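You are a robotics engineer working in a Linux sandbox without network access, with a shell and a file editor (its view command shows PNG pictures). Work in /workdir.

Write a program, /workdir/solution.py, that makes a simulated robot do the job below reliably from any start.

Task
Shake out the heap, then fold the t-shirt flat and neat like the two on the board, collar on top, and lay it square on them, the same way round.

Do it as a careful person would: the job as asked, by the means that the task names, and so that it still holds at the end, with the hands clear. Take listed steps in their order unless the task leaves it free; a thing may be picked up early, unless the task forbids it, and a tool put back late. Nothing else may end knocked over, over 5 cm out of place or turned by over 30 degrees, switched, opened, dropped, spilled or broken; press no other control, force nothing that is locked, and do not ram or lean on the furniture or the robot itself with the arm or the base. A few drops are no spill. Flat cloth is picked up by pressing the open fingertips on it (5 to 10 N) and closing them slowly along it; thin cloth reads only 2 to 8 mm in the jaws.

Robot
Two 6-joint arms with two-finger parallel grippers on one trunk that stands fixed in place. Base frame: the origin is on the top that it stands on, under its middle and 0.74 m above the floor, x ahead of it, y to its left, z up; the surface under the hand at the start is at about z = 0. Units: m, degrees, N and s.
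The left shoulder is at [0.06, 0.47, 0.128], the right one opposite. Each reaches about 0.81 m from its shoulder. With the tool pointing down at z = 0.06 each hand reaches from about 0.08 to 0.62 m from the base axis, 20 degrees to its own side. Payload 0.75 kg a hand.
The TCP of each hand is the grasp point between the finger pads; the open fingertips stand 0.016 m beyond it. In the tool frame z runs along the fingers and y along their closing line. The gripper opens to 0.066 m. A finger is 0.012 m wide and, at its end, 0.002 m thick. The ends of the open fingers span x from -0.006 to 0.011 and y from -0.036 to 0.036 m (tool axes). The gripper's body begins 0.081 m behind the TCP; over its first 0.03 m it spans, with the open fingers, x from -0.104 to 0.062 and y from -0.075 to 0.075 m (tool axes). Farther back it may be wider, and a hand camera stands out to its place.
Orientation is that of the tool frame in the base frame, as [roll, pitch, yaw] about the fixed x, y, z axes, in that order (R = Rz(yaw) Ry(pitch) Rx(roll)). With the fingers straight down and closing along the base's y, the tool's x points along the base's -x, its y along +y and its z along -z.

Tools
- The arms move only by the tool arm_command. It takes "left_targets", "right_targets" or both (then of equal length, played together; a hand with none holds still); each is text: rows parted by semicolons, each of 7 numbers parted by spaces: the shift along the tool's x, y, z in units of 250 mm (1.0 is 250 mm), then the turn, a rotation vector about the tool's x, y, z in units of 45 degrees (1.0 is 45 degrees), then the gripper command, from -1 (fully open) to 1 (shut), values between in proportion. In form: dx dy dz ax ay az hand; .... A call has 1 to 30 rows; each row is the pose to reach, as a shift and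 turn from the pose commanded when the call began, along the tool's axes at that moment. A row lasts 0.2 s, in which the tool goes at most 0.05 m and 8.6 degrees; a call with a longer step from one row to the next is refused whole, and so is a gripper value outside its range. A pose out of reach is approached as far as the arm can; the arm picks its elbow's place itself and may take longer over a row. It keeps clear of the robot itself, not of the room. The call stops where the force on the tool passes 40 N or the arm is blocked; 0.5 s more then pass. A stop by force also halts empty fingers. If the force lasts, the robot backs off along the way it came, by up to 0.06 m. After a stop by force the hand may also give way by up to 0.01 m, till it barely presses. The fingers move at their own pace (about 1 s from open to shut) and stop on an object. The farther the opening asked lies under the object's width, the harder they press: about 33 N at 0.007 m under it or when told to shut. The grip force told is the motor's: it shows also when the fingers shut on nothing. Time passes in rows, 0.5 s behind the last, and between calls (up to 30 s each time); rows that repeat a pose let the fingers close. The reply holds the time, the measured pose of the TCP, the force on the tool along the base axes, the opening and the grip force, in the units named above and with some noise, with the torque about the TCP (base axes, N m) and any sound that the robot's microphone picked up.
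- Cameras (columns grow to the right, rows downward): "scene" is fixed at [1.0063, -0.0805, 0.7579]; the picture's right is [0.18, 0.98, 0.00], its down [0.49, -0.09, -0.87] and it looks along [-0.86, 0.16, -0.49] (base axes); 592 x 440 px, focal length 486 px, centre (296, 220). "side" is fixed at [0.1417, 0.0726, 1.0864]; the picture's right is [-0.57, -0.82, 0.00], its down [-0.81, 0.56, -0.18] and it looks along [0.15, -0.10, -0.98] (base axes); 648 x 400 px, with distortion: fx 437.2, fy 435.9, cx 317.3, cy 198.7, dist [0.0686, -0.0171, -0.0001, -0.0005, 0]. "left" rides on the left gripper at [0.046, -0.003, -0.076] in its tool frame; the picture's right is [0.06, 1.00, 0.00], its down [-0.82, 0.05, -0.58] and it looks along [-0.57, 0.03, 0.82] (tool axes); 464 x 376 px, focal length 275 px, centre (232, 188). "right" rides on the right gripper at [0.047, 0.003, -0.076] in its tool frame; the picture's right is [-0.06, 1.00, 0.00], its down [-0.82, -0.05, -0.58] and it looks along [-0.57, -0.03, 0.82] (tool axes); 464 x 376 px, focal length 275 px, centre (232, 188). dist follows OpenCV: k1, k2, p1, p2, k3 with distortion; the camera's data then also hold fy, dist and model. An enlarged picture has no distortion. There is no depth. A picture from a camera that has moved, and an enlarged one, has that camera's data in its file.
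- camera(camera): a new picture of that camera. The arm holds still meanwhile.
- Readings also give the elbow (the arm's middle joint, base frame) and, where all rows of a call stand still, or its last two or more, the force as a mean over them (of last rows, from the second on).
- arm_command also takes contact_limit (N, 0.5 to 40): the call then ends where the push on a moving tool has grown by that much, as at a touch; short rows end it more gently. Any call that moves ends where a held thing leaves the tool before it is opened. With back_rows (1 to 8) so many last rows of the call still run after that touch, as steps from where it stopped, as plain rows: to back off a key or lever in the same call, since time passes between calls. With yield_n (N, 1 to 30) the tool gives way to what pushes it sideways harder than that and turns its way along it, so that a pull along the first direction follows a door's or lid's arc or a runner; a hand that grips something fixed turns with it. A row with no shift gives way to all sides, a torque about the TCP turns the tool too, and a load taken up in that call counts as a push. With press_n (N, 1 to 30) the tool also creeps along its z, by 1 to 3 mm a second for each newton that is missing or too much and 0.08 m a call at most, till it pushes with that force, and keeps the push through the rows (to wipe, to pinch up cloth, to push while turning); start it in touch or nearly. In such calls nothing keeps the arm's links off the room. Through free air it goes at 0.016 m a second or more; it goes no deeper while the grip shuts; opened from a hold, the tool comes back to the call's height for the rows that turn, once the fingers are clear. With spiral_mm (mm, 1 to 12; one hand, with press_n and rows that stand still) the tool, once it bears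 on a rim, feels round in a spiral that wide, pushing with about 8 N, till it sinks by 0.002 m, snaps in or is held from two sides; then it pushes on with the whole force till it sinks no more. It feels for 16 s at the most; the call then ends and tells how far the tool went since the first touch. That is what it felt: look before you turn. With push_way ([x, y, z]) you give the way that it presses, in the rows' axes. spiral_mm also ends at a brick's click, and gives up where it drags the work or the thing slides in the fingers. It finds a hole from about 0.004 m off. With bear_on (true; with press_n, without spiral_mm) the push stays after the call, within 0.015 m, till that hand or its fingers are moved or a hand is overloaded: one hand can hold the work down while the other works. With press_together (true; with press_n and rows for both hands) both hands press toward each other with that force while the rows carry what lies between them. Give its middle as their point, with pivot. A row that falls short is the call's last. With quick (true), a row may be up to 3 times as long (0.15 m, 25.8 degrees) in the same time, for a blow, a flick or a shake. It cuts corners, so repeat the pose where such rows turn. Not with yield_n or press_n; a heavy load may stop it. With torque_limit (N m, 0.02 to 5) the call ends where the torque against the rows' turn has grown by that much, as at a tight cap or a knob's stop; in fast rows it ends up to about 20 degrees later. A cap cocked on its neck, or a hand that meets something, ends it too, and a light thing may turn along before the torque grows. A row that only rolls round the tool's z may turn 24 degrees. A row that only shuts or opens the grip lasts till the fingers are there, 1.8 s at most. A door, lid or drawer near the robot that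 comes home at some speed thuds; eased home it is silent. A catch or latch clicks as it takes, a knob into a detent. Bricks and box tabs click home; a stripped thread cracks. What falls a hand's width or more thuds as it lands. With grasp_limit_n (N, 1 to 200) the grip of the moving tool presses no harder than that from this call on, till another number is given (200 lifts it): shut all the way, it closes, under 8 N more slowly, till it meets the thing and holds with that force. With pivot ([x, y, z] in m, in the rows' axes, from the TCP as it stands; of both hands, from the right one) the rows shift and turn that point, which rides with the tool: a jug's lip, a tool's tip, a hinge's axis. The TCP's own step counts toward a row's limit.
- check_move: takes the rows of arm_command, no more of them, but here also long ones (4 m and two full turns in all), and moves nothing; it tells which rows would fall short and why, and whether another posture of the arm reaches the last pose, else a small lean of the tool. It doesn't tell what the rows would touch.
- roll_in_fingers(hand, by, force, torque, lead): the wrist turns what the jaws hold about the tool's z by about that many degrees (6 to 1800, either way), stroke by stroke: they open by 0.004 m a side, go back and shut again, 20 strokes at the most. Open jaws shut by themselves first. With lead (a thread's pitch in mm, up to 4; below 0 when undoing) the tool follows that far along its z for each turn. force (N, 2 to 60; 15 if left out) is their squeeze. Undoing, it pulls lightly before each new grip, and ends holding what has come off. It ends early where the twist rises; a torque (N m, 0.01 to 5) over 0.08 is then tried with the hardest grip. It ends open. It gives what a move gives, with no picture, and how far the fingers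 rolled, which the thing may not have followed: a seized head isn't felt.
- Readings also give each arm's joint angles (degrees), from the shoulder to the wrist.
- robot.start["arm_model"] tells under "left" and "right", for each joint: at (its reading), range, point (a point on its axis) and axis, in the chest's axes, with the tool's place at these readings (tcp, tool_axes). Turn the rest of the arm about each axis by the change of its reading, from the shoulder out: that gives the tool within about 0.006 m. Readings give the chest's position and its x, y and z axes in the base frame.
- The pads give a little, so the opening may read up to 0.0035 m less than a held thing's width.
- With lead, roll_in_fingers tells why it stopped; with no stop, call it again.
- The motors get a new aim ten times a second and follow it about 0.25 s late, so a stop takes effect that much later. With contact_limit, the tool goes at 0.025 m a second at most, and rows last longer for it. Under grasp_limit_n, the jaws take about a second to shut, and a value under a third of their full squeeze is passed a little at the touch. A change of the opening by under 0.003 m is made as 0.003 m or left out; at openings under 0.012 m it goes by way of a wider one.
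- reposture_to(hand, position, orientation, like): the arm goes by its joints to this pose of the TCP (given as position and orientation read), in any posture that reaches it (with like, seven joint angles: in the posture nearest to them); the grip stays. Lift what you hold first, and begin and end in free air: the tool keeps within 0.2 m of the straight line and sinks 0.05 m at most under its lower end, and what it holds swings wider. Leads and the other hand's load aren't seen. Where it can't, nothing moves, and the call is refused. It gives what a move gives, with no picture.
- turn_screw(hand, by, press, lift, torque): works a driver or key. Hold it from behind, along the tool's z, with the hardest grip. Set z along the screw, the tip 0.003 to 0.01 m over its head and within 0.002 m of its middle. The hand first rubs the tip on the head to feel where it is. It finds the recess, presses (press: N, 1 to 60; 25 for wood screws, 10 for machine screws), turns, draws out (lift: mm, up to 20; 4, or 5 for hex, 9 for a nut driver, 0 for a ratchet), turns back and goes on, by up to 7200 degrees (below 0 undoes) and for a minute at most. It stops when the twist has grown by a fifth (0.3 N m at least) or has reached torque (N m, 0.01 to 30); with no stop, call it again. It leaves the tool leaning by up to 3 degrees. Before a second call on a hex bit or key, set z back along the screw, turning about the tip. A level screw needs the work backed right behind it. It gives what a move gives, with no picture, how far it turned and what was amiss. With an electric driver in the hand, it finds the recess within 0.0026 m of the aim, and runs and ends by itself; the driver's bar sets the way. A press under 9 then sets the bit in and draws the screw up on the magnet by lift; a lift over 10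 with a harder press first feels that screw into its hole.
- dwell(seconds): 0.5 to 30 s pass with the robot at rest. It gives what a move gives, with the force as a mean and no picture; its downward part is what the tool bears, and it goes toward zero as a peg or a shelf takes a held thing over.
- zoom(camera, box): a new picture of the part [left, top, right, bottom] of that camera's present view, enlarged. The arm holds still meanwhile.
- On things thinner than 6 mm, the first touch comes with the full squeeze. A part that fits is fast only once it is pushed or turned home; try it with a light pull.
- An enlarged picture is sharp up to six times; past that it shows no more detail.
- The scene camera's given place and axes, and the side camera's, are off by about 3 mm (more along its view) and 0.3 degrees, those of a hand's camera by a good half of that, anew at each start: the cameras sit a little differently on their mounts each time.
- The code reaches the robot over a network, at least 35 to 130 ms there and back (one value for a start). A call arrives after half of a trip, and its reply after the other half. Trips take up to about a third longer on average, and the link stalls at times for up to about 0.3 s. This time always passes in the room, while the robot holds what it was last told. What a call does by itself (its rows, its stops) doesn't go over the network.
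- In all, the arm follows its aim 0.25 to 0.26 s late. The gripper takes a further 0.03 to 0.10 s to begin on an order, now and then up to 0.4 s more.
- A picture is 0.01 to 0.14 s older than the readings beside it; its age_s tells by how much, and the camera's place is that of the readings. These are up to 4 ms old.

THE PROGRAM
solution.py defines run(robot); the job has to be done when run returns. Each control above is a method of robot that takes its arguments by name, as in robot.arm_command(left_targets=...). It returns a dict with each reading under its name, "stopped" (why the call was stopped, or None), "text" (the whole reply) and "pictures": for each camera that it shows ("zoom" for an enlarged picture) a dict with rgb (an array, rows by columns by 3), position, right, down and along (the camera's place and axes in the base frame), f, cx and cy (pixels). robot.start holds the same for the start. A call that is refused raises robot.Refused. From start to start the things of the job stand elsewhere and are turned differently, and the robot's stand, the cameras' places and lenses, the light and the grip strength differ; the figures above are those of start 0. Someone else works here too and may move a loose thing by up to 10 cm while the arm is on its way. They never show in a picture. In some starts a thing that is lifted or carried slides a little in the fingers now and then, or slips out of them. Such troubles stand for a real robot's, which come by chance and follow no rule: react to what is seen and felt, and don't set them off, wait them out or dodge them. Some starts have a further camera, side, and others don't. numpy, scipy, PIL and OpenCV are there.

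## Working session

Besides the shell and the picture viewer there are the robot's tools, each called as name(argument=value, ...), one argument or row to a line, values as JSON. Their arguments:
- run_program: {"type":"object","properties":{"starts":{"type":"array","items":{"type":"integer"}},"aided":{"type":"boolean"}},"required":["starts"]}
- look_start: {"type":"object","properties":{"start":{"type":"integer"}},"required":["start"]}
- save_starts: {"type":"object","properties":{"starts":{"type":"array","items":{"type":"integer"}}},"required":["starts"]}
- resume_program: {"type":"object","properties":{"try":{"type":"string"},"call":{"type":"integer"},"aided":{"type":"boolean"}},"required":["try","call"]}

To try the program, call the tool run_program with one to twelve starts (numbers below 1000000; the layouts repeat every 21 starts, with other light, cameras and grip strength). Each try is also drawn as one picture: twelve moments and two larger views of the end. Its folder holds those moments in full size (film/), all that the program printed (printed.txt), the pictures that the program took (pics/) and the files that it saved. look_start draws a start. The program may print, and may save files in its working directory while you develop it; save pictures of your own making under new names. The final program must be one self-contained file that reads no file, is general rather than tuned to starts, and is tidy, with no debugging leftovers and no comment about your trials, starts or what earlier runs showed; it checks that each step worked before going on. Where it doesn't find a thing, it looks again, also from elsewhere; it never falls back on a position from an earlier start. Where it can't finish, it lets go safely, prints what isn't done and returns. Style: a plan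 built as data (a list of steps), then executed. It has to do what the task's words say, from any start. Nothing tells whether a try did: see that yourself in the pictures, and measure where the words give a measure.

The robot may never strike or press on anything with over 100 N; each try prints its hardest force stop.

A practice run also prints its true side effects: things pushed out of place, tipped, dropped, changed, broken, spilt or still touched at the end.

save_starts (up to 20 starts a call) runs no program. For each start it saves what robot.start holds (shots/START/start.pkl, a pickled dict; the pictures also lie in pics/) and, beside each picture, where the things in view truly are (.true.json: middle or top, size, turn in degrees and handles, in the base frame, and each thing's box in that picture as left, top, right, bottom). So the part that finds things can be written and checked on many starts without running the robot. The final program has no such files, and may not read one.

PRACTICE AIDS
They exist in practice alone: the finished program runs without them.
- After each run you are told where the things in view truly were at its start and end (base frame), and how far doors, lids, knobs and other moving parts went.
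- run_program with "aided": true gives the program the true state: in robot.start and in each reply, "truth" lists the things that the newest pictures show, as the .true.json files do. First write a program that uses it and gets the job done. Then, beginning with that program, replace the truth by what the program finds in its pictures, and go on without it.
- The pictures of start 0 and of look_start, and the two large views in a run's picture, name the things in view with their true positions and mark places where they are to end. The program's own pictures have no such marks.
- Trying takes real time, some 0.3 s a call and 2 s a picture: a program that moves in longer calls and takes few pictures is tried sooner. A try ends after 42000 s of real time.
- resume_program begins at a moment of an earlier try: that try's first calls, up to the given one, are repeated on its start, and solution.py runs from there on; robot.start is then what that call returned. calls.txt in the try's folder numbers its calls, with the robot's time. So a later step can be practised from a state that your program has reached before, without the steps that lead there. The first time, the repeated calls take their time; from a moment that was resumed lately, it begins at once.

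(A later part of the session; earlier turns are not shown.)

```bash
cd /workdir; cat src/g_job.py
```

```text
HANG, STRETCH, LEAN_BACK = 0.26, 0.006, 18  # how high and how taut the shirt hangs from its middle, and how the fingers lean
# The way of the hands over the pile, as s and height: down and across, then back over the first layer.
FORTH = (0.08, 0.365), (-0.1075, 0.2)
BACK = (-0.05, 0.125), (0, 0.06), (0.0825, 0.022)
PATS = (0.08, -0.085), (-0.08, -0.085), (-0.08, 0), (-0.08, 0.07), (0.08, 0.07), (0.08, 0)
LAYS, RELAYS = 10, 1
ALWAYS_SIDE = False


def cheapest_of(plans, complaint='there is no way to take hold of the shirt'):
    """Of the plans that can be made, the one that costs least. Each is a planner with its arguments, and tells its cost first."""
    made = []
    for planner, *arguments in plans:
        with contextlib.suppress(Trouble):
            made.append(planner(*arguments))
    require(made, complaint)
    return min(made, key=lambda plan: plan[0])[1:]


class Job:
    """The steps of the job. Each checks its result and raises Trouble if it falls short."""

    def __init__(self, robot):
        self.arms = Arms(robot)
        self.eyes = Eyes(robot, self.arms)
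        self.hands = Hands(self.arms, self.eyes)
        self.board = Board(self.arms, self.eyes, self.hands)
        self.missed = []

    def look(self, height=0.005):
        self.hands.park()
        self.view = self.eyes.look(height)
        return self.view

    def survey(self):
        self.hands.park()
        self.eyes.survey()
        self.sites = Sites(self.eyes)
        self.runway, self.berth, self.pocket = self.sites.runway(), self.sites.berth(), self.sites.pocket()

    def pinch(self, poses):
        """Pinch, and remember where that fails."""
        try:
            self.hands.pinch(poses, self.view)
        except Miss:
            self.missed += [p[:2] for hand, p in poses.items() if not self.arms.holds(hand)]
            raise

    def misses_at(self, tip):
        return sum(distance(place, tip.grip) < 0.03 for place in self.missed)

    def hangs(self):
        return any(self.arms.aim[hand][Z] > 0.12 for hand in self.hands.holding())

    def pick_up(self):
        """Take the shirt with one hand: by a corner, or else anywhere on the free table."""
        def plan(hand, tip):
            poses, cost = self.hands.pinches({hand: (tip.grip, tip.inward)})
            return cost / 10 - tip.boldness + self.misses_at(tip) + distance(tip.grip, SHOULDER[hand][:2]), poses

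        view = self.look()
        depth = np.minimum(depth_in(view.cloth), view.room)
        require(depth.max() > 0.008, 'the shirt is not on the table')
        corners = [*tips(view), Tip(GRID.reshape(-1, 2)[depth.argmax()], (1, 0))]
        self.pinch(*cheapest_of(itertools.product([plan], HANDS, corners)))

    def trail(self, hand):
        """Shake the shirt in one hand and trail it along the table."""
        self.hands.park([other(hand)])
        lane = self.sites.lane(hand)
        self.hands.hoist({hand: raised(lane.place((0, TRAIL - 0.1)), TRAIL + 0.13)})
        self.hands.carry([stop({hand: raised(lane.place((0, TRAIL)), TRAIL + 0.03)}, 0.4), stop({hand: raised(lane.origin, 0.07)}, 0.3)])
        self.view, self.unseen = self.eyes.look(), None

    def shake_out(self):
        """Shake the shirt out. If it had to be picked up, do so again by the corner that hung lowest."""
        if self.hangs():
            return self.trail(self.hands.holding()[0])
        self.pick_up()
        holder, = self.hands.holding()
        self.trail(holder)
        with contextlib.suppress(Miss):
            self.pinch(cheapest_of(self.corner_plans([holder]))[0])
            self.trail(other(holder))

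    def lay(self, landing, width, drop, tail=1, expected=None):
        """Hang the shirt from both hands, that far apart, shake it, and draw it onto the table. It hangs that far down,
        must not touch too soon, and trails from the landing along t or, with a tail of -1, against it."""
        def aloft(height):
            shifts = itertools.product(np.arange(-0.1, 0.11, 0.02), np.arange(0, 0.3, 0.01), (0, -12, -24))
            for aside, short, turn in sorted(shifts, key=lambda shift: np.abs(shift) @ (1.5, 1, 0.002)):
                frame = Frame(landing.place((aside, tail * (0.44 - short))), landing.angle + turn)
                there = abreast(frame, width, 0, height)
                reached = all(distance(p, SHOULDER[hand]) < 0.765 and distance(p[:2], SHOULDER[hand][:2]) > 0.23 for hand, p in there.items())
                ahead = frame.local((0, 0))[1] < -0.035
                if reached and ahead and lookup(self.eyes.sweep, frame.place(lattice(0.15, 0.01, 0.05))).min() > -0.025:
                    return there, 0.44 - short
            raise Trouble('there is no room to hang the shirt')

        landing = landing or self.sites.landing(width)
        self.unseen, self.expected, self.missed = landing.local(GRID)[..., 1] * tail < 0.02, expected, []
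        self.side_lays += expected is self.berth
        self.hands.hoist(aloft(max(drop + 0.04, 0.47))[0])
        start, travel = aloft(drop + 0.02)
        above = abreast(landing, width, 0, max(drop - 1.05 * travel, 0.06))
        ends = abreast(landing, width, 0, 0.03 if tail > 0 else 0.055)
        self.hands.carry([stop(start, 0.3, line_turn(self.arms.aim, start)), stop(above, 0.25, line_turn(start, above)), stop(ends, 0.2)])

    def hold(self, places, ways, ends, leeway=90):
        """The pinches for the hands that are given a way of closing, and their cost. Both go on from their places to their ends."""
        require(all(lookup(self.eyes.room, places[hand]) > 0.005 for hand in ways), 'those places are not on the free table')
        turn = line_turn(places, ends)
        require(abs(turn) < 125, 'the arms would cross')
        targets = {hand: (places[hand], way) for hand, way in ways.items()}
        return self.hands.pinches(targets, ends, turn, leeway, kept=[hand for hand in HANDS if hand not in ways])

    def by_corners(self, *corners):
        """Plan to lay the shirt out from a corner for each hand; a hand that is given none keeps its hold. The hem is best:
        two of its corners, or one with the nearer of the two that are held. Else corners far apart are good."""
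        taken = {hand: tip for hand, tip in zip(HANDS, corners) if tip}
        places = {hand: taken[hand].grip if hand in taken else self.arms.aim[hand][:2] for hand in HANDS}
        width = min(round(distance(*places.values()), 2), 0.52)
        require(taken and width > 0.15, 'the corners are too close')
        hem = all(tip.is_hem for tip in taken.values()) and width < 0.37
        if len(taken) == 1:
            (free, tip), = taken.items()
            hem = hem and self.arms.holds(free) and distance(self.arms.aim[free][:2], tip.grip) > width
        poses, cost = self.hold(places, {hand: tip.inward for hand, tip in taken.items()}, abreast(self.runway, width, 0, 0))
        cost = cost / 20 - np.mean([tip.boldness + 0.3 * tip.is_square - self.misses_at(tip) for tip in taken.values()])
        if hem:
            expected = Frame(self.runway.place((0, -SIDE_GRIPS[0, 1])), self.runway.angle)
            return cost - 1.5 - len(taken) / 2, poses, (self.runway, HEM_HOLD, 0.46, 1, expected)
        cost += 0.5 * any(tip.is_hem for tip in taken.values()) * (len(self.hands.holding()) == 2)
        return cost - 2 * width + 0.3 * len(taken), poses, (None, width, 0.37 if width > 0.42 else 0.49)

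    def corner_plans(self, holding):
        corners = [tip for tip in tips(self.view) if all(distance(tip.grip, self.arms.aim[hand][:2]) > 0.1 for hand in holding)][:6]
        pairs = list(itertools.permutations([tip for tip in corners if tip.is_hem or not holding], 2)) if len(holding) != 1 else []
        pairs += [(None, tip) if hand == 'left' else (tip, None) for hand in holding for tip in corners]
        return [(self.by_corners, *pair) for pair in pairs]

    def by_side(self, side):
        """Plan to lay the open shirt in the berth from one of its sides: toward the mast or away, so that it ends face up."""
        tail = side if self.shirt.face_up else -side
        landing = Frame(self.berth.place((0.14 * tail, SIDE_GRIPS[:, 1].mean())), self.berth.angle + 90)
        places = dict(zip(HANDS, self.shirt.side_grips(side)))
        poses, cost = self.hold(places, dict.fromkeys(HANDS, self.shirt.axes[0]), abreast(landing, SIDE_HOLD, 0, 0))
        return cost / 20 - 4.5 + self.side_lays + 0.2 * tail, poses, (landing, SIDE_HOLD, 0.33 if tail < 0 else 0.38, tail, self.berth)

    def by_middle(self):
        """The line of the cross fold and the pinches at its ends, if the shirt lies face up and flat enough."""
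        def plan(*insets):
            places = {hand: shirt.place((s, t)) for hand, s in zip(HANDS, (far + insets[0], near - insets[1]))}
            poses, cost = self.hold(places, dict.fromkeys(HANDS, shirt.axes[1]), abreast(self.pocket, 2 * SIDE, 0, 0), 0)
            return cost + 40 * sum(insets), Frame(shirt.place((0, t)), shirt.angle), poses

        shirt, slack = self.shirt, 0.007 * min(self.side_lays, 3)
        require(shirt and shirt.face_up, 'the shirt does not lie open and face up')
        hem, top = borders(self.view, shirt, 1, (-0.08, 0.08))
        by_print = np.percentile(shirt.local(shirt.marks)[:, 1], 2) - PRINT
        t = CROSS_FOLD + 0.7 * by_print + 0.3 * (hem.mean() - HEM)
        far, near = np.median(borders(self.view, shirt, 0, t - np.arange(0.01, 0.07, 0.01)), 1).clip(-SIDE, SIDE)
        require(abs(hem - HEM - by_print).max() < 0.03 + slack and near - far > 0.31 - slack, 'the shirt does not lie flat')
        require(min(top) - by_print > COLLAR - 0.05 - 2 * slack and shirt.lacking < 0.09 + 2 * slack, 'the shirt is not spread')
        return cheapest_of(itertools.product([plan], *[(0.022, 0.036, 0.05)] * 2))

    def find_shirt(self):
        """Look at the shirt. If it lies open, with its collar away from the left arm, let go of it for a clear view."""
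        self.hands.park([hand for hand in HANDS if not self.arms.holds(hand)])
        self.view, self.shirt = self.eyes.look(), None
        if self.unseen is not None:
            fits = (Shirt(self.view, near, self.unseen) for near in dict.fromkeys((self.expected, None)))
            self.shirt = next((fit for fit in fits if fit.is_open() and abs(wrap(fit.angle + 30)) < 85), None)
        if self.shirt and self.hands.holding():
            self.hands.park()
            self.find_shirt()

    def spread(self):
        """Lay the shirt out by ever better grips, till it lies face up and can be taken by its middle."""
        self.side_lays, ropes = 0, 0
        for _ in range(LAYS):
            require(not self.hangs(), 'the shirt hangs from a hand')
            self.find_shirt()
            with contextlib.suppress(Trouble):
                require(self.side_lays or not ALWAYS_SIDE, 'x')
                return self.by_middle()
            ropes = ropes + 1 if area(self.view.cloth) < 0.05 and self.unseen is not None else 0
            require(ropes < 2, 'the shirt is twisted')
            sides = [(self.by_side, side) for side in (-1, 1) if self.shirt]
            poses, how = cheapest_of(sides + self.corner_plans(self.hands.holding()))
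            with contextlib.suppress(Miss, Slip):
                self.pinch(poses)
                self.lay(*how)
        raise Trouble('the shirt does not come to lie flat')

    def fold_across(self):
        """Hang the shirt from its middle and draw it down with the hem half underneath."""
        def across(frame, t, z):
            return abreast(Frame(frame.place((grips.mean(), 0)), frame.angle), np.ptp(grips) + STRETCH, t, z)

        self.hands.park()
        self.find_shirt()
        fold, poses = self.by_middle()
        self.hands.pinch(poses, self.view)
        grips, back = fold.local([poses[hand][:2] for hand in HANDS])[:, 0], LEAN_BACK * self.pocket.axes[1]
        self.hands.carry([stop(across(fold, 0, HANG), 0.2), stop(across(self.pocket, RUN_UP, HANG), 0.2, wrap(self.pocket.angle - fold.angle))])
        self.hands.carry([stop(across(self.pocket, RUN_UP, 0.235), 0.15), stop(across(self.pocket, 0.05, 0.05), 0.15, point=back),
                          stop(across(self.pocket, 0, 0.025), 0.1, point=back)], exact=True)
        self.piece = self.pocket

    def measure_piece(self):
        """Find the doubled shirt: its length, and its frame, which begins at the fold and runs through the print."""
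        view, piece = self.look(0.008), self.piece
        shirt = Shirt(view, Frame(piece.place((0, -CROSS_FOLD)), piece.angle), piece.local(GRID)[..., 1] < 0.02)
        require(area(view.marks) > 0.65 * PRINT_AREA and shirt.lacking < 0.14 and shirt.stray < 0.05, 'the shirt is not doubled flat')
        middle = np.percentile(shirt.local(shirt.marks)[:, 0], (2, 98)).mean()
        lines = np.arange(-0.08, 0.121, 0.01)
        slope, fold = np.polyfit(lines, borders(view, shirt, 1, middle + lines)[0], 1)
        self.piece = Frame(shirt.place((middle, fold)), shirt.angle + 0.75 * np.degrees(slope))
        fold, top = borders(view, self.piece, 1, (-0.06, 0, 0.06))
        self.length = top[::2].mean() - fold.mean()
        require(abs(self.length - FOLDED[1]) < 0.021 and abs(slope) < 0.2, 'the shirt is not doubled square')

    def fetch(self):
        """Bring the board to where both hands reach it."""
        self.board.find()
        self.board.home = self.board.home or self.eyes.pile
        edge = outline(self.view.cloth)[::10]
        self.board.bring(BAY, 0.018, 8, edge[distance(edge, BAY.origin) < 0.22])

    def lay_on_pile(self, piece, surface):
        """Hang the doubled shirt from the line of its right fold, lay it to and fro on the pile, and pat its edges down."""
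        def over(s, z):
            return lengthwise(pile, s, ts - self.length / 2 + (-STRETCH / 4, STRETCH / 4), PILE_TOP + z)

        def plan(*signs):
            targets = {hand: (place, sign * piece.axes[0]) for (hand, place), sign in zip(lengthwise(piece, SIDE_FOLD, ts, 0).items(), signs)}
            poses, cost = self.hands.pinches(targets, leeway=45, surface=surface, flips=[0])
            return cost + self.hands.route(lift + forth + back, poses)[1], poses

        pile, ts = self.eyes.pile, FOLD_GRIPS - (0, max(self.length - FOLDED[1], 0))
        lift = [stop(lengthwise(piece, 0.07, ts, 0.2), 0.25), stop(lengthwise(piece, 0.05, ts, 0.46), 0.25),
                stop(over(0.08, 0.42), 0.2, wrap(pile.angle - piece.angle))]
        forth, back = ([stop(over(s, z), 0.15) for s, z in way] for way in (FORTH, BACK))
        self.hands.pinch(*cheapest_of(itertools.product([plan], (1, -1), (1, -1))), None if surface else self.view)
        self.board.top = PILE_TOP + THICKNESS
        self.hands.carry(lift)
        self.hands.carry(forth, exact=True)
        self.hands.carry(back, exact=True)
        self.hands.park(['right'])
        self.board.pat(PATS)

    def fold_sides(self):
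        """Fold both sides under as the shirt is laid on the pile."""
        self.measure_piece()
        self.lay_on_pile(self.piece, 0)

    def inspect(self):
        """See that the shirt lies square on the pile. If it is only a little off, take it up and lay it again."""
        for again in range(RELAYS, -1, -1):
            shown, offset, jutting = self.board.judge()
            if shown > 0.72 * PRINT_AREA and abs(offset).max() < 0.024 and jutting < 0.0003:
                return
            require(again and shown > 0.6 * PRINT_AREA and jutting < 0.003, 'the shirt does not lie neatly')
            pile = self.eyes.pile
            self.lay_on_pile(Frame(pile.place(offset - (0, self.length / 2)), pile.angle), PILE_TOP + 0.006)

    def put_back(self):
        if self.board.home:
            self.board.bring(self.board.home, 0.025, 15)

    def put_down(self):
        """Let the shirt down onto the free table."""
        hand, spot = self.hands.holding()[0], self.pocket.place((0.06, 0.1))
        self.hands.park([other(hand)])
        self.hands.hoist({hand: raised(spot, 0.55)})
        self.hands.carry([stop({hand: raised(spot, 0.1)}, 0.4)])

    def make_room(self):
        """After a mishap at the pile, get the shirt off it and the board back to its place."""
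        if self.board.top > PILE_TOP:
            with contextlib.suppress(Trouble):
                if not self.hands.holding():
                    self.pick_up()
            if not self.hands.holding():
                pile = self.eyes.pile
                self.hands.park()
                self.hands.pinch(self.hands.pinches({'left': (pile.origin, pile.axes[0])}, surface=PILE_TOP + 0.006)[0], None)
            self.put_down()
            self.board.top = PILE_TOP
        self.hands.park()
        self.put_back()

    def withdraw(self):
        """Leave things safe, however far the job has got."""
        for action in [self.put_down] * self.hangs() + [self.hands.park, self.put_back, self.hands.park]:
            with contextlib.suppress(Trouble):
                action()


# The steps: what each does, how, and the step to go back to if it goes wrong. After a mere miss a step is begun again.
PLAN = [('look the table over', Job.survey, Job.survey),
        ('make room', Job.make_room, Job.make_room),
        ('shake out the heap', Job.shake_out, Job.shake_out),
        ('spread the shirt', Job.spread, Job.shake_out),
        ('fold the shirt across', Job.fold_across, Job.spread),
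        ('check the cross fold', Job.measure_piece, Job.shake_out),
        ('fetch the board', Job.fetch, Job.fetch),
        ('fold the sides under on the pile', Job.fold_sides, Job.make_room),
        ('check the shirt on the pile', Job.inspect, Job.make_room),
        ('put the board back', Job.put_back, Job.put_back)]
SETBACKS, PATIENCE = 20, 1000  # after so many setbacks or seconds, nothing is begun again


def run(robot):
    job, steps, index, setbacks = Job(robot), [step for _, step, _ in PLAN], 0, 0
    while index < len(PLAN):
        name, step, fallback = PLAN[index]
        try:
            step(job)
            index += 1
        except Trouble as trouble:
            print(f'Could not {name}: {trouble}.')
            setbacks += 1
            if setbacks > SETBACKS or job.arms.reading['time_s'] > PATIENCE:
                break
            if not isinstance(trouble, Miss):
                index = steps.index(fallback)
    job.withdraw()
    print('Not done: ' + ', '.join(name for name, *_ in PLAN[index:]) + '.' if index < len(PLAN) else 'Done.')
```

```bash
cd /workdir; cat src/a_base.py src/d_shape.py src/c_eyes.py
```

```text
"""Shake out a heaped T-shirt, fold it and lay it on the pile of folded ones.

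Lengths are in metres and angles in degrees, in the robot's base frame. A place on the shirt
is given as (s, t) from its middle: t runs toward the collar, s to the right of that, seen from above.
"""
import contextlib
import functools
import itertools

import cv2
import numpy as np
from scipy import ndimage, optimize
from scipy.spatial.transform import Rotation

# The robot.
HANDS = ('left', 'right')
SHOULDER = {'left': np.array([0.06, 0.47, 0.128]), 'right': np.array([0.06, -0.47, 0.128])}
UPPER_ARM, FOREARM, HAND, FINGERTIP = 0.3058, 0.3, 0.2, 0.016
JAWS, EMPTY_JAWS, ROW_TIME = 0.066, 0.0004, 0.2
CLUTTER = 0.095  # nothing on the table stands higher
MAST = [((0, 0, 0), (0, 0, 0.05), 0.05), ((0, 0, 0.08), (-0.16, 0, 0.58), 0.032), ((-0.135, -0.04, 0.67), (-0.135, 0, 0.67), 0.075)]
HAND_BALLS = np.array([(0, -0.018, -0.01, 0.012), (0, 0.018, -0.01, 0.012), (0, -0.035, -0.056, 0.02), (0, 0.035, -0.056, 0.02),
                       (0, -0.05, -0.115, 0.028), (0, 0.05, -0.115, 0.028), (-0.077, 0, -0.115, 0.03), (0.04, 0, -0.11, 0.024),
                       (0, 0, -0.165, 0.04), (0, 0, -0.216, 0.035)])

# The shirt: half of its body, one sleeve, and the folded ones on the pile.
SIDE, HEM, COLLAR = 0.168, -0.24, 0.22
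PRINT, PRINT_AREA = 0.033, 0.0037  # the print on its front begins at that t
BODY = np.array([(0, HEM), (SIDE, HEM), (SIDE, 0.185), (0.054, COLLAR), (0, 0.2)])
SLEEVE = np.array([(SIDE, 0.06), (0.212, 0.035), (0.265, 0.135), (SIDE, 0.185)])
FOLDED, BOARD, PILE_TOP, THICKNESS = np.array([0.215, 0.244]), np.array([0.24, 0.29]), 0.05, 0.025
INSET, PINCH = 0.02, 0.036  # an edge is pinched this far inside, from this opening
CROSS_FOLD, SIDE_FOLD = (HEM + COLLAR) / 2, 0.094  # the lines by which it is lifted to be folded
FOLD_GRIPS = np.array([0.022, 0.175])  # a side fold is held that far from the cross fold
SIDE_GRIPS = np.array([(0.154, -0.226), (0.15, 0.168)])  # by the hem and by the shoulder
HEM_HOLD, SIDE_HOLD = 0.297, 0.378  # hands that far apart keep the hem or a side taut

# The map of the table: rows run along x, columns along y.
CELL, ORIGIN, CELLS = 0.0025, np.array([-0.58, -0.52]), 480
GRID = ORIGIN + CELL * np.stack(np.mgrid[:CELLS, :CELLS], -1)


class Trouble(Exception):
    """A step did not work as planned."""


class Miss(Trouble):
    """A step did not get hold of the shirt, and can simply be begun again."""


class Slip(Trouble):
    """The cloth has left a hand."""


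def require(condition, complaint):
    if not condition:
        raise Trouble(complaint)


def unit(v):
    return np.asarray(v, float) / (np.linalg.norm(v, axis=-1, keepdims=True) + 1e-12)


def heading(angle):
    return np.stack([np.cos(np.radians(angle)), np.sin(np.radians(angle))], -1)


def bearing(v):
    v = np.asarray(v)
    return np.degrees(np.arctan2(v[..., 1], v[..., 0]))


def wrap(angle, period=360):
    return (angle + period / 2) % period - period / 2


def distance(a, b):
    return np.linalg.norm(np.asarray(a) - b, axis=-1)


def raised(xy, z):
    xy = np.asarray(xy, float)
    return np.concatenate([xy, np.zeros_like(xy[..., :1]) + np.asarray(z)[..., None]], -1)


def from_segment(points, a, b):
    a, along = np.asarray(a, float), np.subtract(b, a)
    share = np.clip((points - a) @ along / (along @ along + 1e-12), 0, 1)
    return distance(points, a + share[..., None] * along)


def lookup(field, xy):
    cell = np.clip(np.rint((np.asarray(xy)[..., :2] - ORIGIN) / CELL).astype(int), 0, CELLS - 1)
    return field[cell[..., 0], cell[..., 1]]


def painted(polygon):
    cells = np.rint((np.asarray(polygon)[:, ::-1] - ORIGIN[::-1]) / CELL * 16).astype(np.int32)
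    return cv2.fillPoly(np.zeros((CELLS, CELLS), np.uint8), [cells], 1, shift=4) > 0


def depth_in(mask):
    """Distance from the mask's border: positive inside, negative outside."""
    inside, outside = (cv2.distanceTransform(m.astype(np.uint8), cv2.DIST_L2, 5) for m in (mask, ~mask))
    return np.clip(np.where(mask, inside - 0.5, 0.5 - outside) * CELL, -9, 9)


def grown(mask, by):
    return depth_in(mask) > -by


def largest(mask, weight=None):
    labels, count = ndimage.label(mask)
    if not count:
        return mask
    return labels == 1 + np.argmax(ndimage.sum(mask if weight is None else weight, labels, range(1, count + 1)))


def hull(mask):
    return painted(cv2.convexHull(GRID[mask].astype(np.float32))[:, 0]) if mask.any() else mask


def area(mask):
    return mask.sum() * CELL ** 2


class Frame:
    """Places (s, t) on the table: t runs from the origin in the direction of the angle, s to the right of it."""

    def __init__(self, origin, angle):
        self.origin, self.angle = np.array(origin, float), angle
        self.axes = heading(np.array([angle - 90, angle]))

    def place(self, local):
        return self.origin + np.asarray(local) @ self.axes

    def local(self, place):
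        return (np.asarray(place) - self.origin) @ self.axes.T


BAY = Frame((0.015, 0.18), -5)  # beside the mast, where both hands reach the pile


def lattice(half_s, half_t, step):
    s, t = (np.linspace(-half, half, 2 * int(round(half / step)) + 1) for half in (half_s, half_t))
    return np.stack(np.meshgrid(s, t), -1).reshape(-1, 2)


def corners(frame, size):
    return frame.place(np.array([(-1, -1), (1, -1), (1, 1), (-1, 1)]) * size / 2)


def best_frame(rate, middle, angles, reach, step):
    """The best of the frames near a place, and its rating. rate is given a map from local places to rows of places."""
    origins, best = middle + lattice(reach, reach, step), (-np.inf, None)
    for angle in angles:
        ratings = rate(lambda local: origins[:, None] + Frame((0, 0), angle).place(np.reshape(local, (-1, 2))))
        if ratings.max() > best[0]:
            best = ratings.max(), Frame(origins[ratings.argmax()], angle)
    return best[1], best[0]


def inside(polygon, points):
    """How deep the points lie in a polygon and its mirror image."""
    contour = polygon.astype(np.float32)
    return np.array([cv2.pointPolygonTest(contour, (abs(float(s)), float(t)), True) for s, t in points])


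SAMPLES = lattice(0.31, 0.29, 0.0125)
IN_BODY = inside(np.vstack([BODY, (-0.1, 0.2), (-0.1, HEM)]), SAMPLES)
IN_SLEEVE = inside(SLEEVE, SAMPLES) > 0
SLEEVE_SWING = (distance(np.column_stack([abs(SAMPLES[:, 0]), SAMPLES[:, 1]]), (0.15, 0.125)) < 0.135) & (abs(SAMPLES[:, 0]) > 0.135)
WEIGHTS = np.select([IN_BODY > 0, IN_SLEEVE, SLEEVE_SWING, IN_BODY > -0.06], [1, 0.6, 0, -1])


class Tip:
    """A corner of the cloth: where to pinch it, the way into the cloth, how far it stands out, and its two straight edges.
    Only the hem has square corners with two long edges."""

    def __init__(self, grip, inward, boldness=0.0, edges=((0, 0), (0, 0))):
        self.grip, self.inward, self.boldness = grip, inward, boldness
        self.is_square = abs(unit(edges).prod(0).sum()) < 0.27 and distance(edges, 0).min() > 0.06
        self.is_hem = self.is_square and distance(edges, 0).min() > 0.135


def straight_start(line):
    """The longest straight stretch at the start of a line."""
    for end in range(8, len(line)):
        if from_segment(line[:end], line[0], line[end]).max() > 0.011:
            return line[end - 1] - line[0]
    return line[-1] - line[0]


def tips(view):
    """The corners of the outline that can be pinched on the free table, the boldest first."""
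    edge = outline(depth_in(depth_in(view.cloth) > 0.004) > -0.004)[::2]
    cloth = GRID[::2, ::2][view.cloth[::2, ::2]]
    apart = distance(edge[:, None], cloth)
    boldness = sum(0.5 - (apart < radius).sum(1) * (2 * CELL) ** 2 / (np.pi * radius ** 2) for radius in (0.04, 0.08))
    places, found = [], []
    for i in np.argsort(-boldness):
        if boldness[i] > 0.12 and all(distance(edge[i], place) > 0.07 for place in places):
            places.append(edge[i])
            inward = unit(cloth[apart[i] < 0.05].mean(0) - edge[i])
            grips = edge[i] + np.outer(INSET + np.arange(0, 0.031, 0.005), inward)
            edges = [straight_start(np.roll(edge, -i, 0)), straight_start(np.roll(edge, -i - 1, 0)[::-1])]
            found += [Tip(grip, inward, boldness[i], edges) for grip in grips[lookup(view.room, grips) > 0.012][:1]]
    return found


class Shirt(Frame):
    """The shirt's pattern laid over a view, and how well it fits. It is sought near a frame, if one is given.
    The part that would lie in the unseen region is known to be gathered or folded in."""

    def __init__(self, view, near, unseen):
        evidence = cv2.GaussianBlur((view.cloth * 1.0 - view.bare) * ~unseen, (0, 0), 2)
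        used = WEIGHTS != 0

        def rate(place):
            return lookup(evidence, place(SAMPLES[used])) @ WEIGHTS[used] / (WEIGHTS[used] > 0).sum()

        def fitted(frame):
            frame, _ = best_frame(rate, frame.origin, frame.angle + np.arange(-15, 16, 3), 0.048, 0.012)
            return best_frame(rate, frame.origin, frame.angle + np.arange(-3, 3.1, 1), 0.009, 0.003)

        def merit(fit):
            frame, rating = fit
            return rating + (np.clip(3 * frame.local(self.marks.mean(0))[1], -0.15, 0.15) if self.face_up else 0)

        self.marks = GRID[view.marks]
        self.face_up = area(view.marks) > 0.0005
        first = fitted(near or best_frame(rate, view.middle, range(0, 360, 10), 0.06, 0.02)[0])
        turned = fitted(Frame(first[0].place((0, HEM + COLLAR)), first[0].angle + 180))
        frame, _ = first if merit(first) + 0.15 * (near is not None) >= merit(turned) else turned
        super().__init__(frame.origin, frame.angle)
        places = self.place(SAMPLES)
        cloth, bare = lookup(view.cloth, places), lookup(view.bare, places)
        counted = ~lookup(unseen, places)
        body = (IN_BODY > 0) & counted
        self.shown = body.sum() / (IN_BODY > 0).sum() + 0.2 * (near is not None)
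        self.lacking = (bare & body).sum() / body.sum()
        self.covered = (cloth & body).sum() / body.sum()
        self.stray = (cloth & (lookup(view.room, places) > 0) & counted & (IN_BODY < -0.015) & ~SLEEVE_SWING).sum() / body.sum()
        self.rim = self.local(GRID[abs(depth_in(view.cloth) - INSET + 0.004) < 0.002])

    def is_open(self):
        return self.shown > 0.58 and self.lacking < 0.14 and self.covered > 0.72 and self.stray < 0.03

    def side_grips(self, side):
        """Where to pinch the hem and the shoulder on one side."""
        hem, shoulder = SIDE_GRIPS * (side, 1)
        outward = 0.7 * self.rim @ unit((side, -1))
        grips = self.rim[[np.argmin(distance(self.rim, hem) - outward), np.argmin(distance(self.rim, shoulder))]]
        require((distance(grips, [hem, shoulder]) < (0.08, 0.05)).all(), 'the edge of the shirt is not there')
        return self.place(grips)


def borders(view, frame, axis, lines):
    """Where the cloth begins and ends along one axis of the frame, on lines at those places on the other axis."""
    along = np.arange(-0.3, 0.3, 0.001)
    covered = lookup(view.cloth, frame.origin + along[:, None, None] * frame.axes[axis] + np.outer(lines, frame.axes[1 - axis]))
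    return along[covered.argmax(0)], along[::-1][covered[::-1].argmax(0)]
def project(picture, points):
    offset = points - np.asarray(picture['position'])
    depth = np.maximum(offset @ picture['along'], 1e-3)
    x, y = offset @ picture['right'] / depth, offset @ picture['down'] / depth
    if picture.get('dist') is not None:
        k1, k2, p1, p2, k3 = picture['dist']
        r = np.minimum(x * x + y * y, 1.5)
        scale = 1 + k1 * r + k2 * r ** 2 + k3 * r ** 3
        x, y = x * scale + 2 * p1 * x * y + p2 * (r + 2 * x * x), y * scale + p1 * (r + 2 * y * y) + 2 * p2 * x * y
    return picture['f'] * x + picture['cx'], picture.get('fy', picture['f']) * y + picture['cy']


class Sight:
    """A picture laid out on the map at some height, with its light and tint measured against the table's."""

    def __init__(self, picture, height, robot_balls):
        self.eye, self.height = np.asarray(picture['position']), height
        rows, columns = picture['rgb'].shape[:2]
        screen = np.zeros((rows, columns), np.uint8)
        for centre, radius in robot_balls:
            depth = (centre - self.eye) @ picture['along']
            if depth > 0.02:
                cv2.circle(screen, [int(w) for w in project(picture, centre)], int(picture['f'] * (radius + 0.03) / depth), 1, -1)
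        u, v = (np.clip(w - 0.5, -1, 4000).astype(np.float32) for w in project(picture, raised(GRID, height)))
        self.seen = (u > 1) & (u < columns - 2) & (v > 1) & (v < rows - 2)
        image = cv2.remap(picture['rgb'].astype(np.float32), u, v, cv2.INTER_LINEAR, borderMode=cv2.BORDER_REPLICATE)
        image = cv2.GaussianBlur(image, (0, 0), 0.8) + 4
        near = image[self.seen & (distance(GRID, 0) < 0.4)]
        white = np.median(near[near.min(1) >= np.percentile(near.min(1), 60)], 0) if len(near) else np.full(3, 150)
        shade = np.log(image / white)
        self.light = shade.mean(2)
        self.tint = shade - self.light[..., None]
        self.strength = np.linalg.norm(self.tint, axis=2)
        dull = (self.light < -0.45) & (self.strength < 0.35)
        self.clear = self.seen & ~grown(dull & (cv2.remap(screen, u, v, cv2.INTER_NEAREST) > 0), 0.006)

    def coloured(self, tint):
        share = self.tint @ tint / (tint @ tint)
        off = np.linalg.norm(self.tint - share[..., None] * tint, axis=2)
        return self.seen & (share > 0.38) & (off < 0.45 * share * np.linalg.norm(tint)) & (self.light > -2.2)

    def behind(self, pile, margin):
        """The part of the map that the pile hides, with a margin round it."""
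        rays = np.vstack([raised(corners(pile, FOLDED + 2 * margin), z) for z in (0.01, PILE_TOP + 2 * THICKNESS)]) - self.eye
        places = self.eye[:2] + rays[:, :2] * ((self.height - self.eye[2]) / rays[:, 2:])
        return painted(cv2.convexHull(places.astype(np.float32))[:, 0])

    def bare_table(self):
        """The smooth grey surface round the robot's foot."""
        plain = self.seen & (self.strength < 0.075) & (abs(self.light + 0.08) < 0.4)
        for field, blur, limit in ((self.light, 0.9, 0.011), (self.tint[..., 0] - self.tint[..., 2], 2.0, 0.006)):
            plain &= np.hypot(*np.gradient(cv2.GaussianBlur(field, (0, 0), blur))) < limit
        labels, _ = ndimage.label(depth_in(~grown(~grown(plain, 0.003), 0.003)) > 0.014)
        return grown(np.isin(labels, labels[distance(GRID, 0) < 0.22]) & (labels > 0), 0.021)


def closed(mask, by):
    """The mask with its narrow gaps and small holes filled."""
    labels, _ = ndimage.label(depth_in(grown(mask, by)) <= by)
    return mask | (labels == 0) | (np.bincount(labels.ravel()) * CELL ** 2 < 0.006)[labels]


def blobs(mask, least):
    labels, count = ndimage.label(mask)
    return [labels == i for i in 1 + np.flatnonzero(np.bincount(labels.ravel())[1:] * CELL ** 2 > least)]


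def outline(mask):
    contours, _ = cv2.findContours(mask.astype(np.uint8), cv2.RETR_EXTERNAL, cv2.CHAIN_APPROX_NONE)
    return ORIGIN + CELL * max(contours, key=len)[:, 0, ::-1]


class View:
    """The shirt as it lies: where there is cloth, where its print shows, and where there is surely none."""

    def __init__(self, cloth, marks, known, room, height):
        self.cloth, self.marks, self.bare, self.room, self.height = cloth, marks, known & (room > 0) & ~cloth, room, height
        self.middle = GRID[cloth].mean(0)


def fused(sights, masks, gap=0):
    """The first camera has its say wherever it has a clear view; the next fills in. Hidden strips are bridged."""
    mask, known = np.zeros((2, CELLS, CELLS), bool)
    for sight, own in zip(sights, masks):
        mask |= own & ~known
        known |= sight.clear
    return closed(mask | (closed(mask, 0.06) & ~known), gap) if gap else mask


class Eyes:
    """Keeps the map of the table and finds the shirt on it."""

    def __init__(self, robot, arms):
        self.robot, self.arms, self.pile = robot, arms, None
        self.cameras = [name for name in ('side', 'scene') if name in robot.start['pictures']]

    def sight(self, camera, height=0.005):
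        body = [(centre, radius) for a, b, radius in MAST for centre in np.linspace(a, b, 14)]
        for hand in HANDS:
            centres, radii = balls(hand, self.arms.measured(hand)[None])
            body += zip(centres[0], radii)
        return Sight(self.robot.camera(camera=camera)['pictures'][camera], height, body)

    def survey(self):
        """Learn the free table, the cloth's tint and which cloth is the heap."""
        sights = [self.sight(camera) for camera in self.cameras]
        table = largest(fused(sights, [sight.bare_table() for sight in sights], 0.012) | (distance(GRID, 0) < 0.1))
        if area(table) < 0.1:
            raise Trouble('the table is not seen')
        self.top = hull(table)
        inner = depth_in(self.top) > 0.03
        vivid = np.vstack([sight.tint[inner & sight.seen & (sight.light > -1.6) & (sight.strength > 0.4)] for sight in sights])
        if len(vivid) * CELL ** 2 < 0.003:
            raise Trouble('no cloth is seen')
        self.tint = np.median(vivid, 0)
        cloth = fused(sights, [sight.coloured(self.tint) for sight in sights])
        things = [blob for blob in blobs(closed(cloth, 0.008), 0.004) if area(blob & inner) > 0.004]
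        if not things:
            raise Trouble('no heap is seen')
        heap = min(things, key=lambda blob: distance(GRID[blob].mean(0), SHOULDER['right'][:2]))
        self.elsewhere = grown(np.any([np.zeros_like(heap), *blobs(cloth & ~heap, 0.001)], 0), 0.015)
        table = closed(table | (grown(heap, 0.05) & self.top), 0.012) & (distance(GRID, 0) > MAST[0][2])
        self.room, self.sweep = depth_in(table), depth_in(table | ~inner)
        self.arms.room = [(self.sweep, CLUTTER)]

    def note_pile(self, pile):
        self.pile = pile
        free = (self.arms.room[0][0] > 0) | (distance(GRID, pile.origin) < 0.27)
        self.arms.room = [(depth_in(free), CLUTTER), (depth_in(~painted(corners(pile, FOLDED))), PILE_TOP - 0.01)]

    def has_moved(self, view, places):
        """Whether the cloth's outline near the places is no longer the view's."""
        now, near = self.look(view.height), np.any([distance(GRID, place[:2]) < 0.1 for place in places], 0)
        differs = (now.cloth & (depth_in(view.bare) > 0.012)) | (now.bare & (depth_in(view.cloth) > 0.012))
        return area(differs & near) > 0.0015

    def look(self, height=0.005):
        sights = [self.sight(camera, height) for camera in self.cameras]
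        for sight in sights if self.pile else ():
            sight.seen &= ~sight.behind(self.pile, 0.012)
            sight.clear &= sight.seen
        known = np.any([sight.clear for sight in sights], 0)
        cloth = fused(sights, [sight.coloured(self.tint) & ~self.elsewhere for sight in sights], 0.008)
        cloth = largest(cloth, cloth & self.top)
        if area(cloth) < 0.004:
            raise Trouble('the shirt is not seen')
        white = fused(sights, [sight.clear & (sight.light > -0.45) & (sight.strength < 0.2) for sight in sights])
        return View(cloth, white & (depth_in(cloth & (self.room > 0.012)) > 0.008), known, self.room, height)
```

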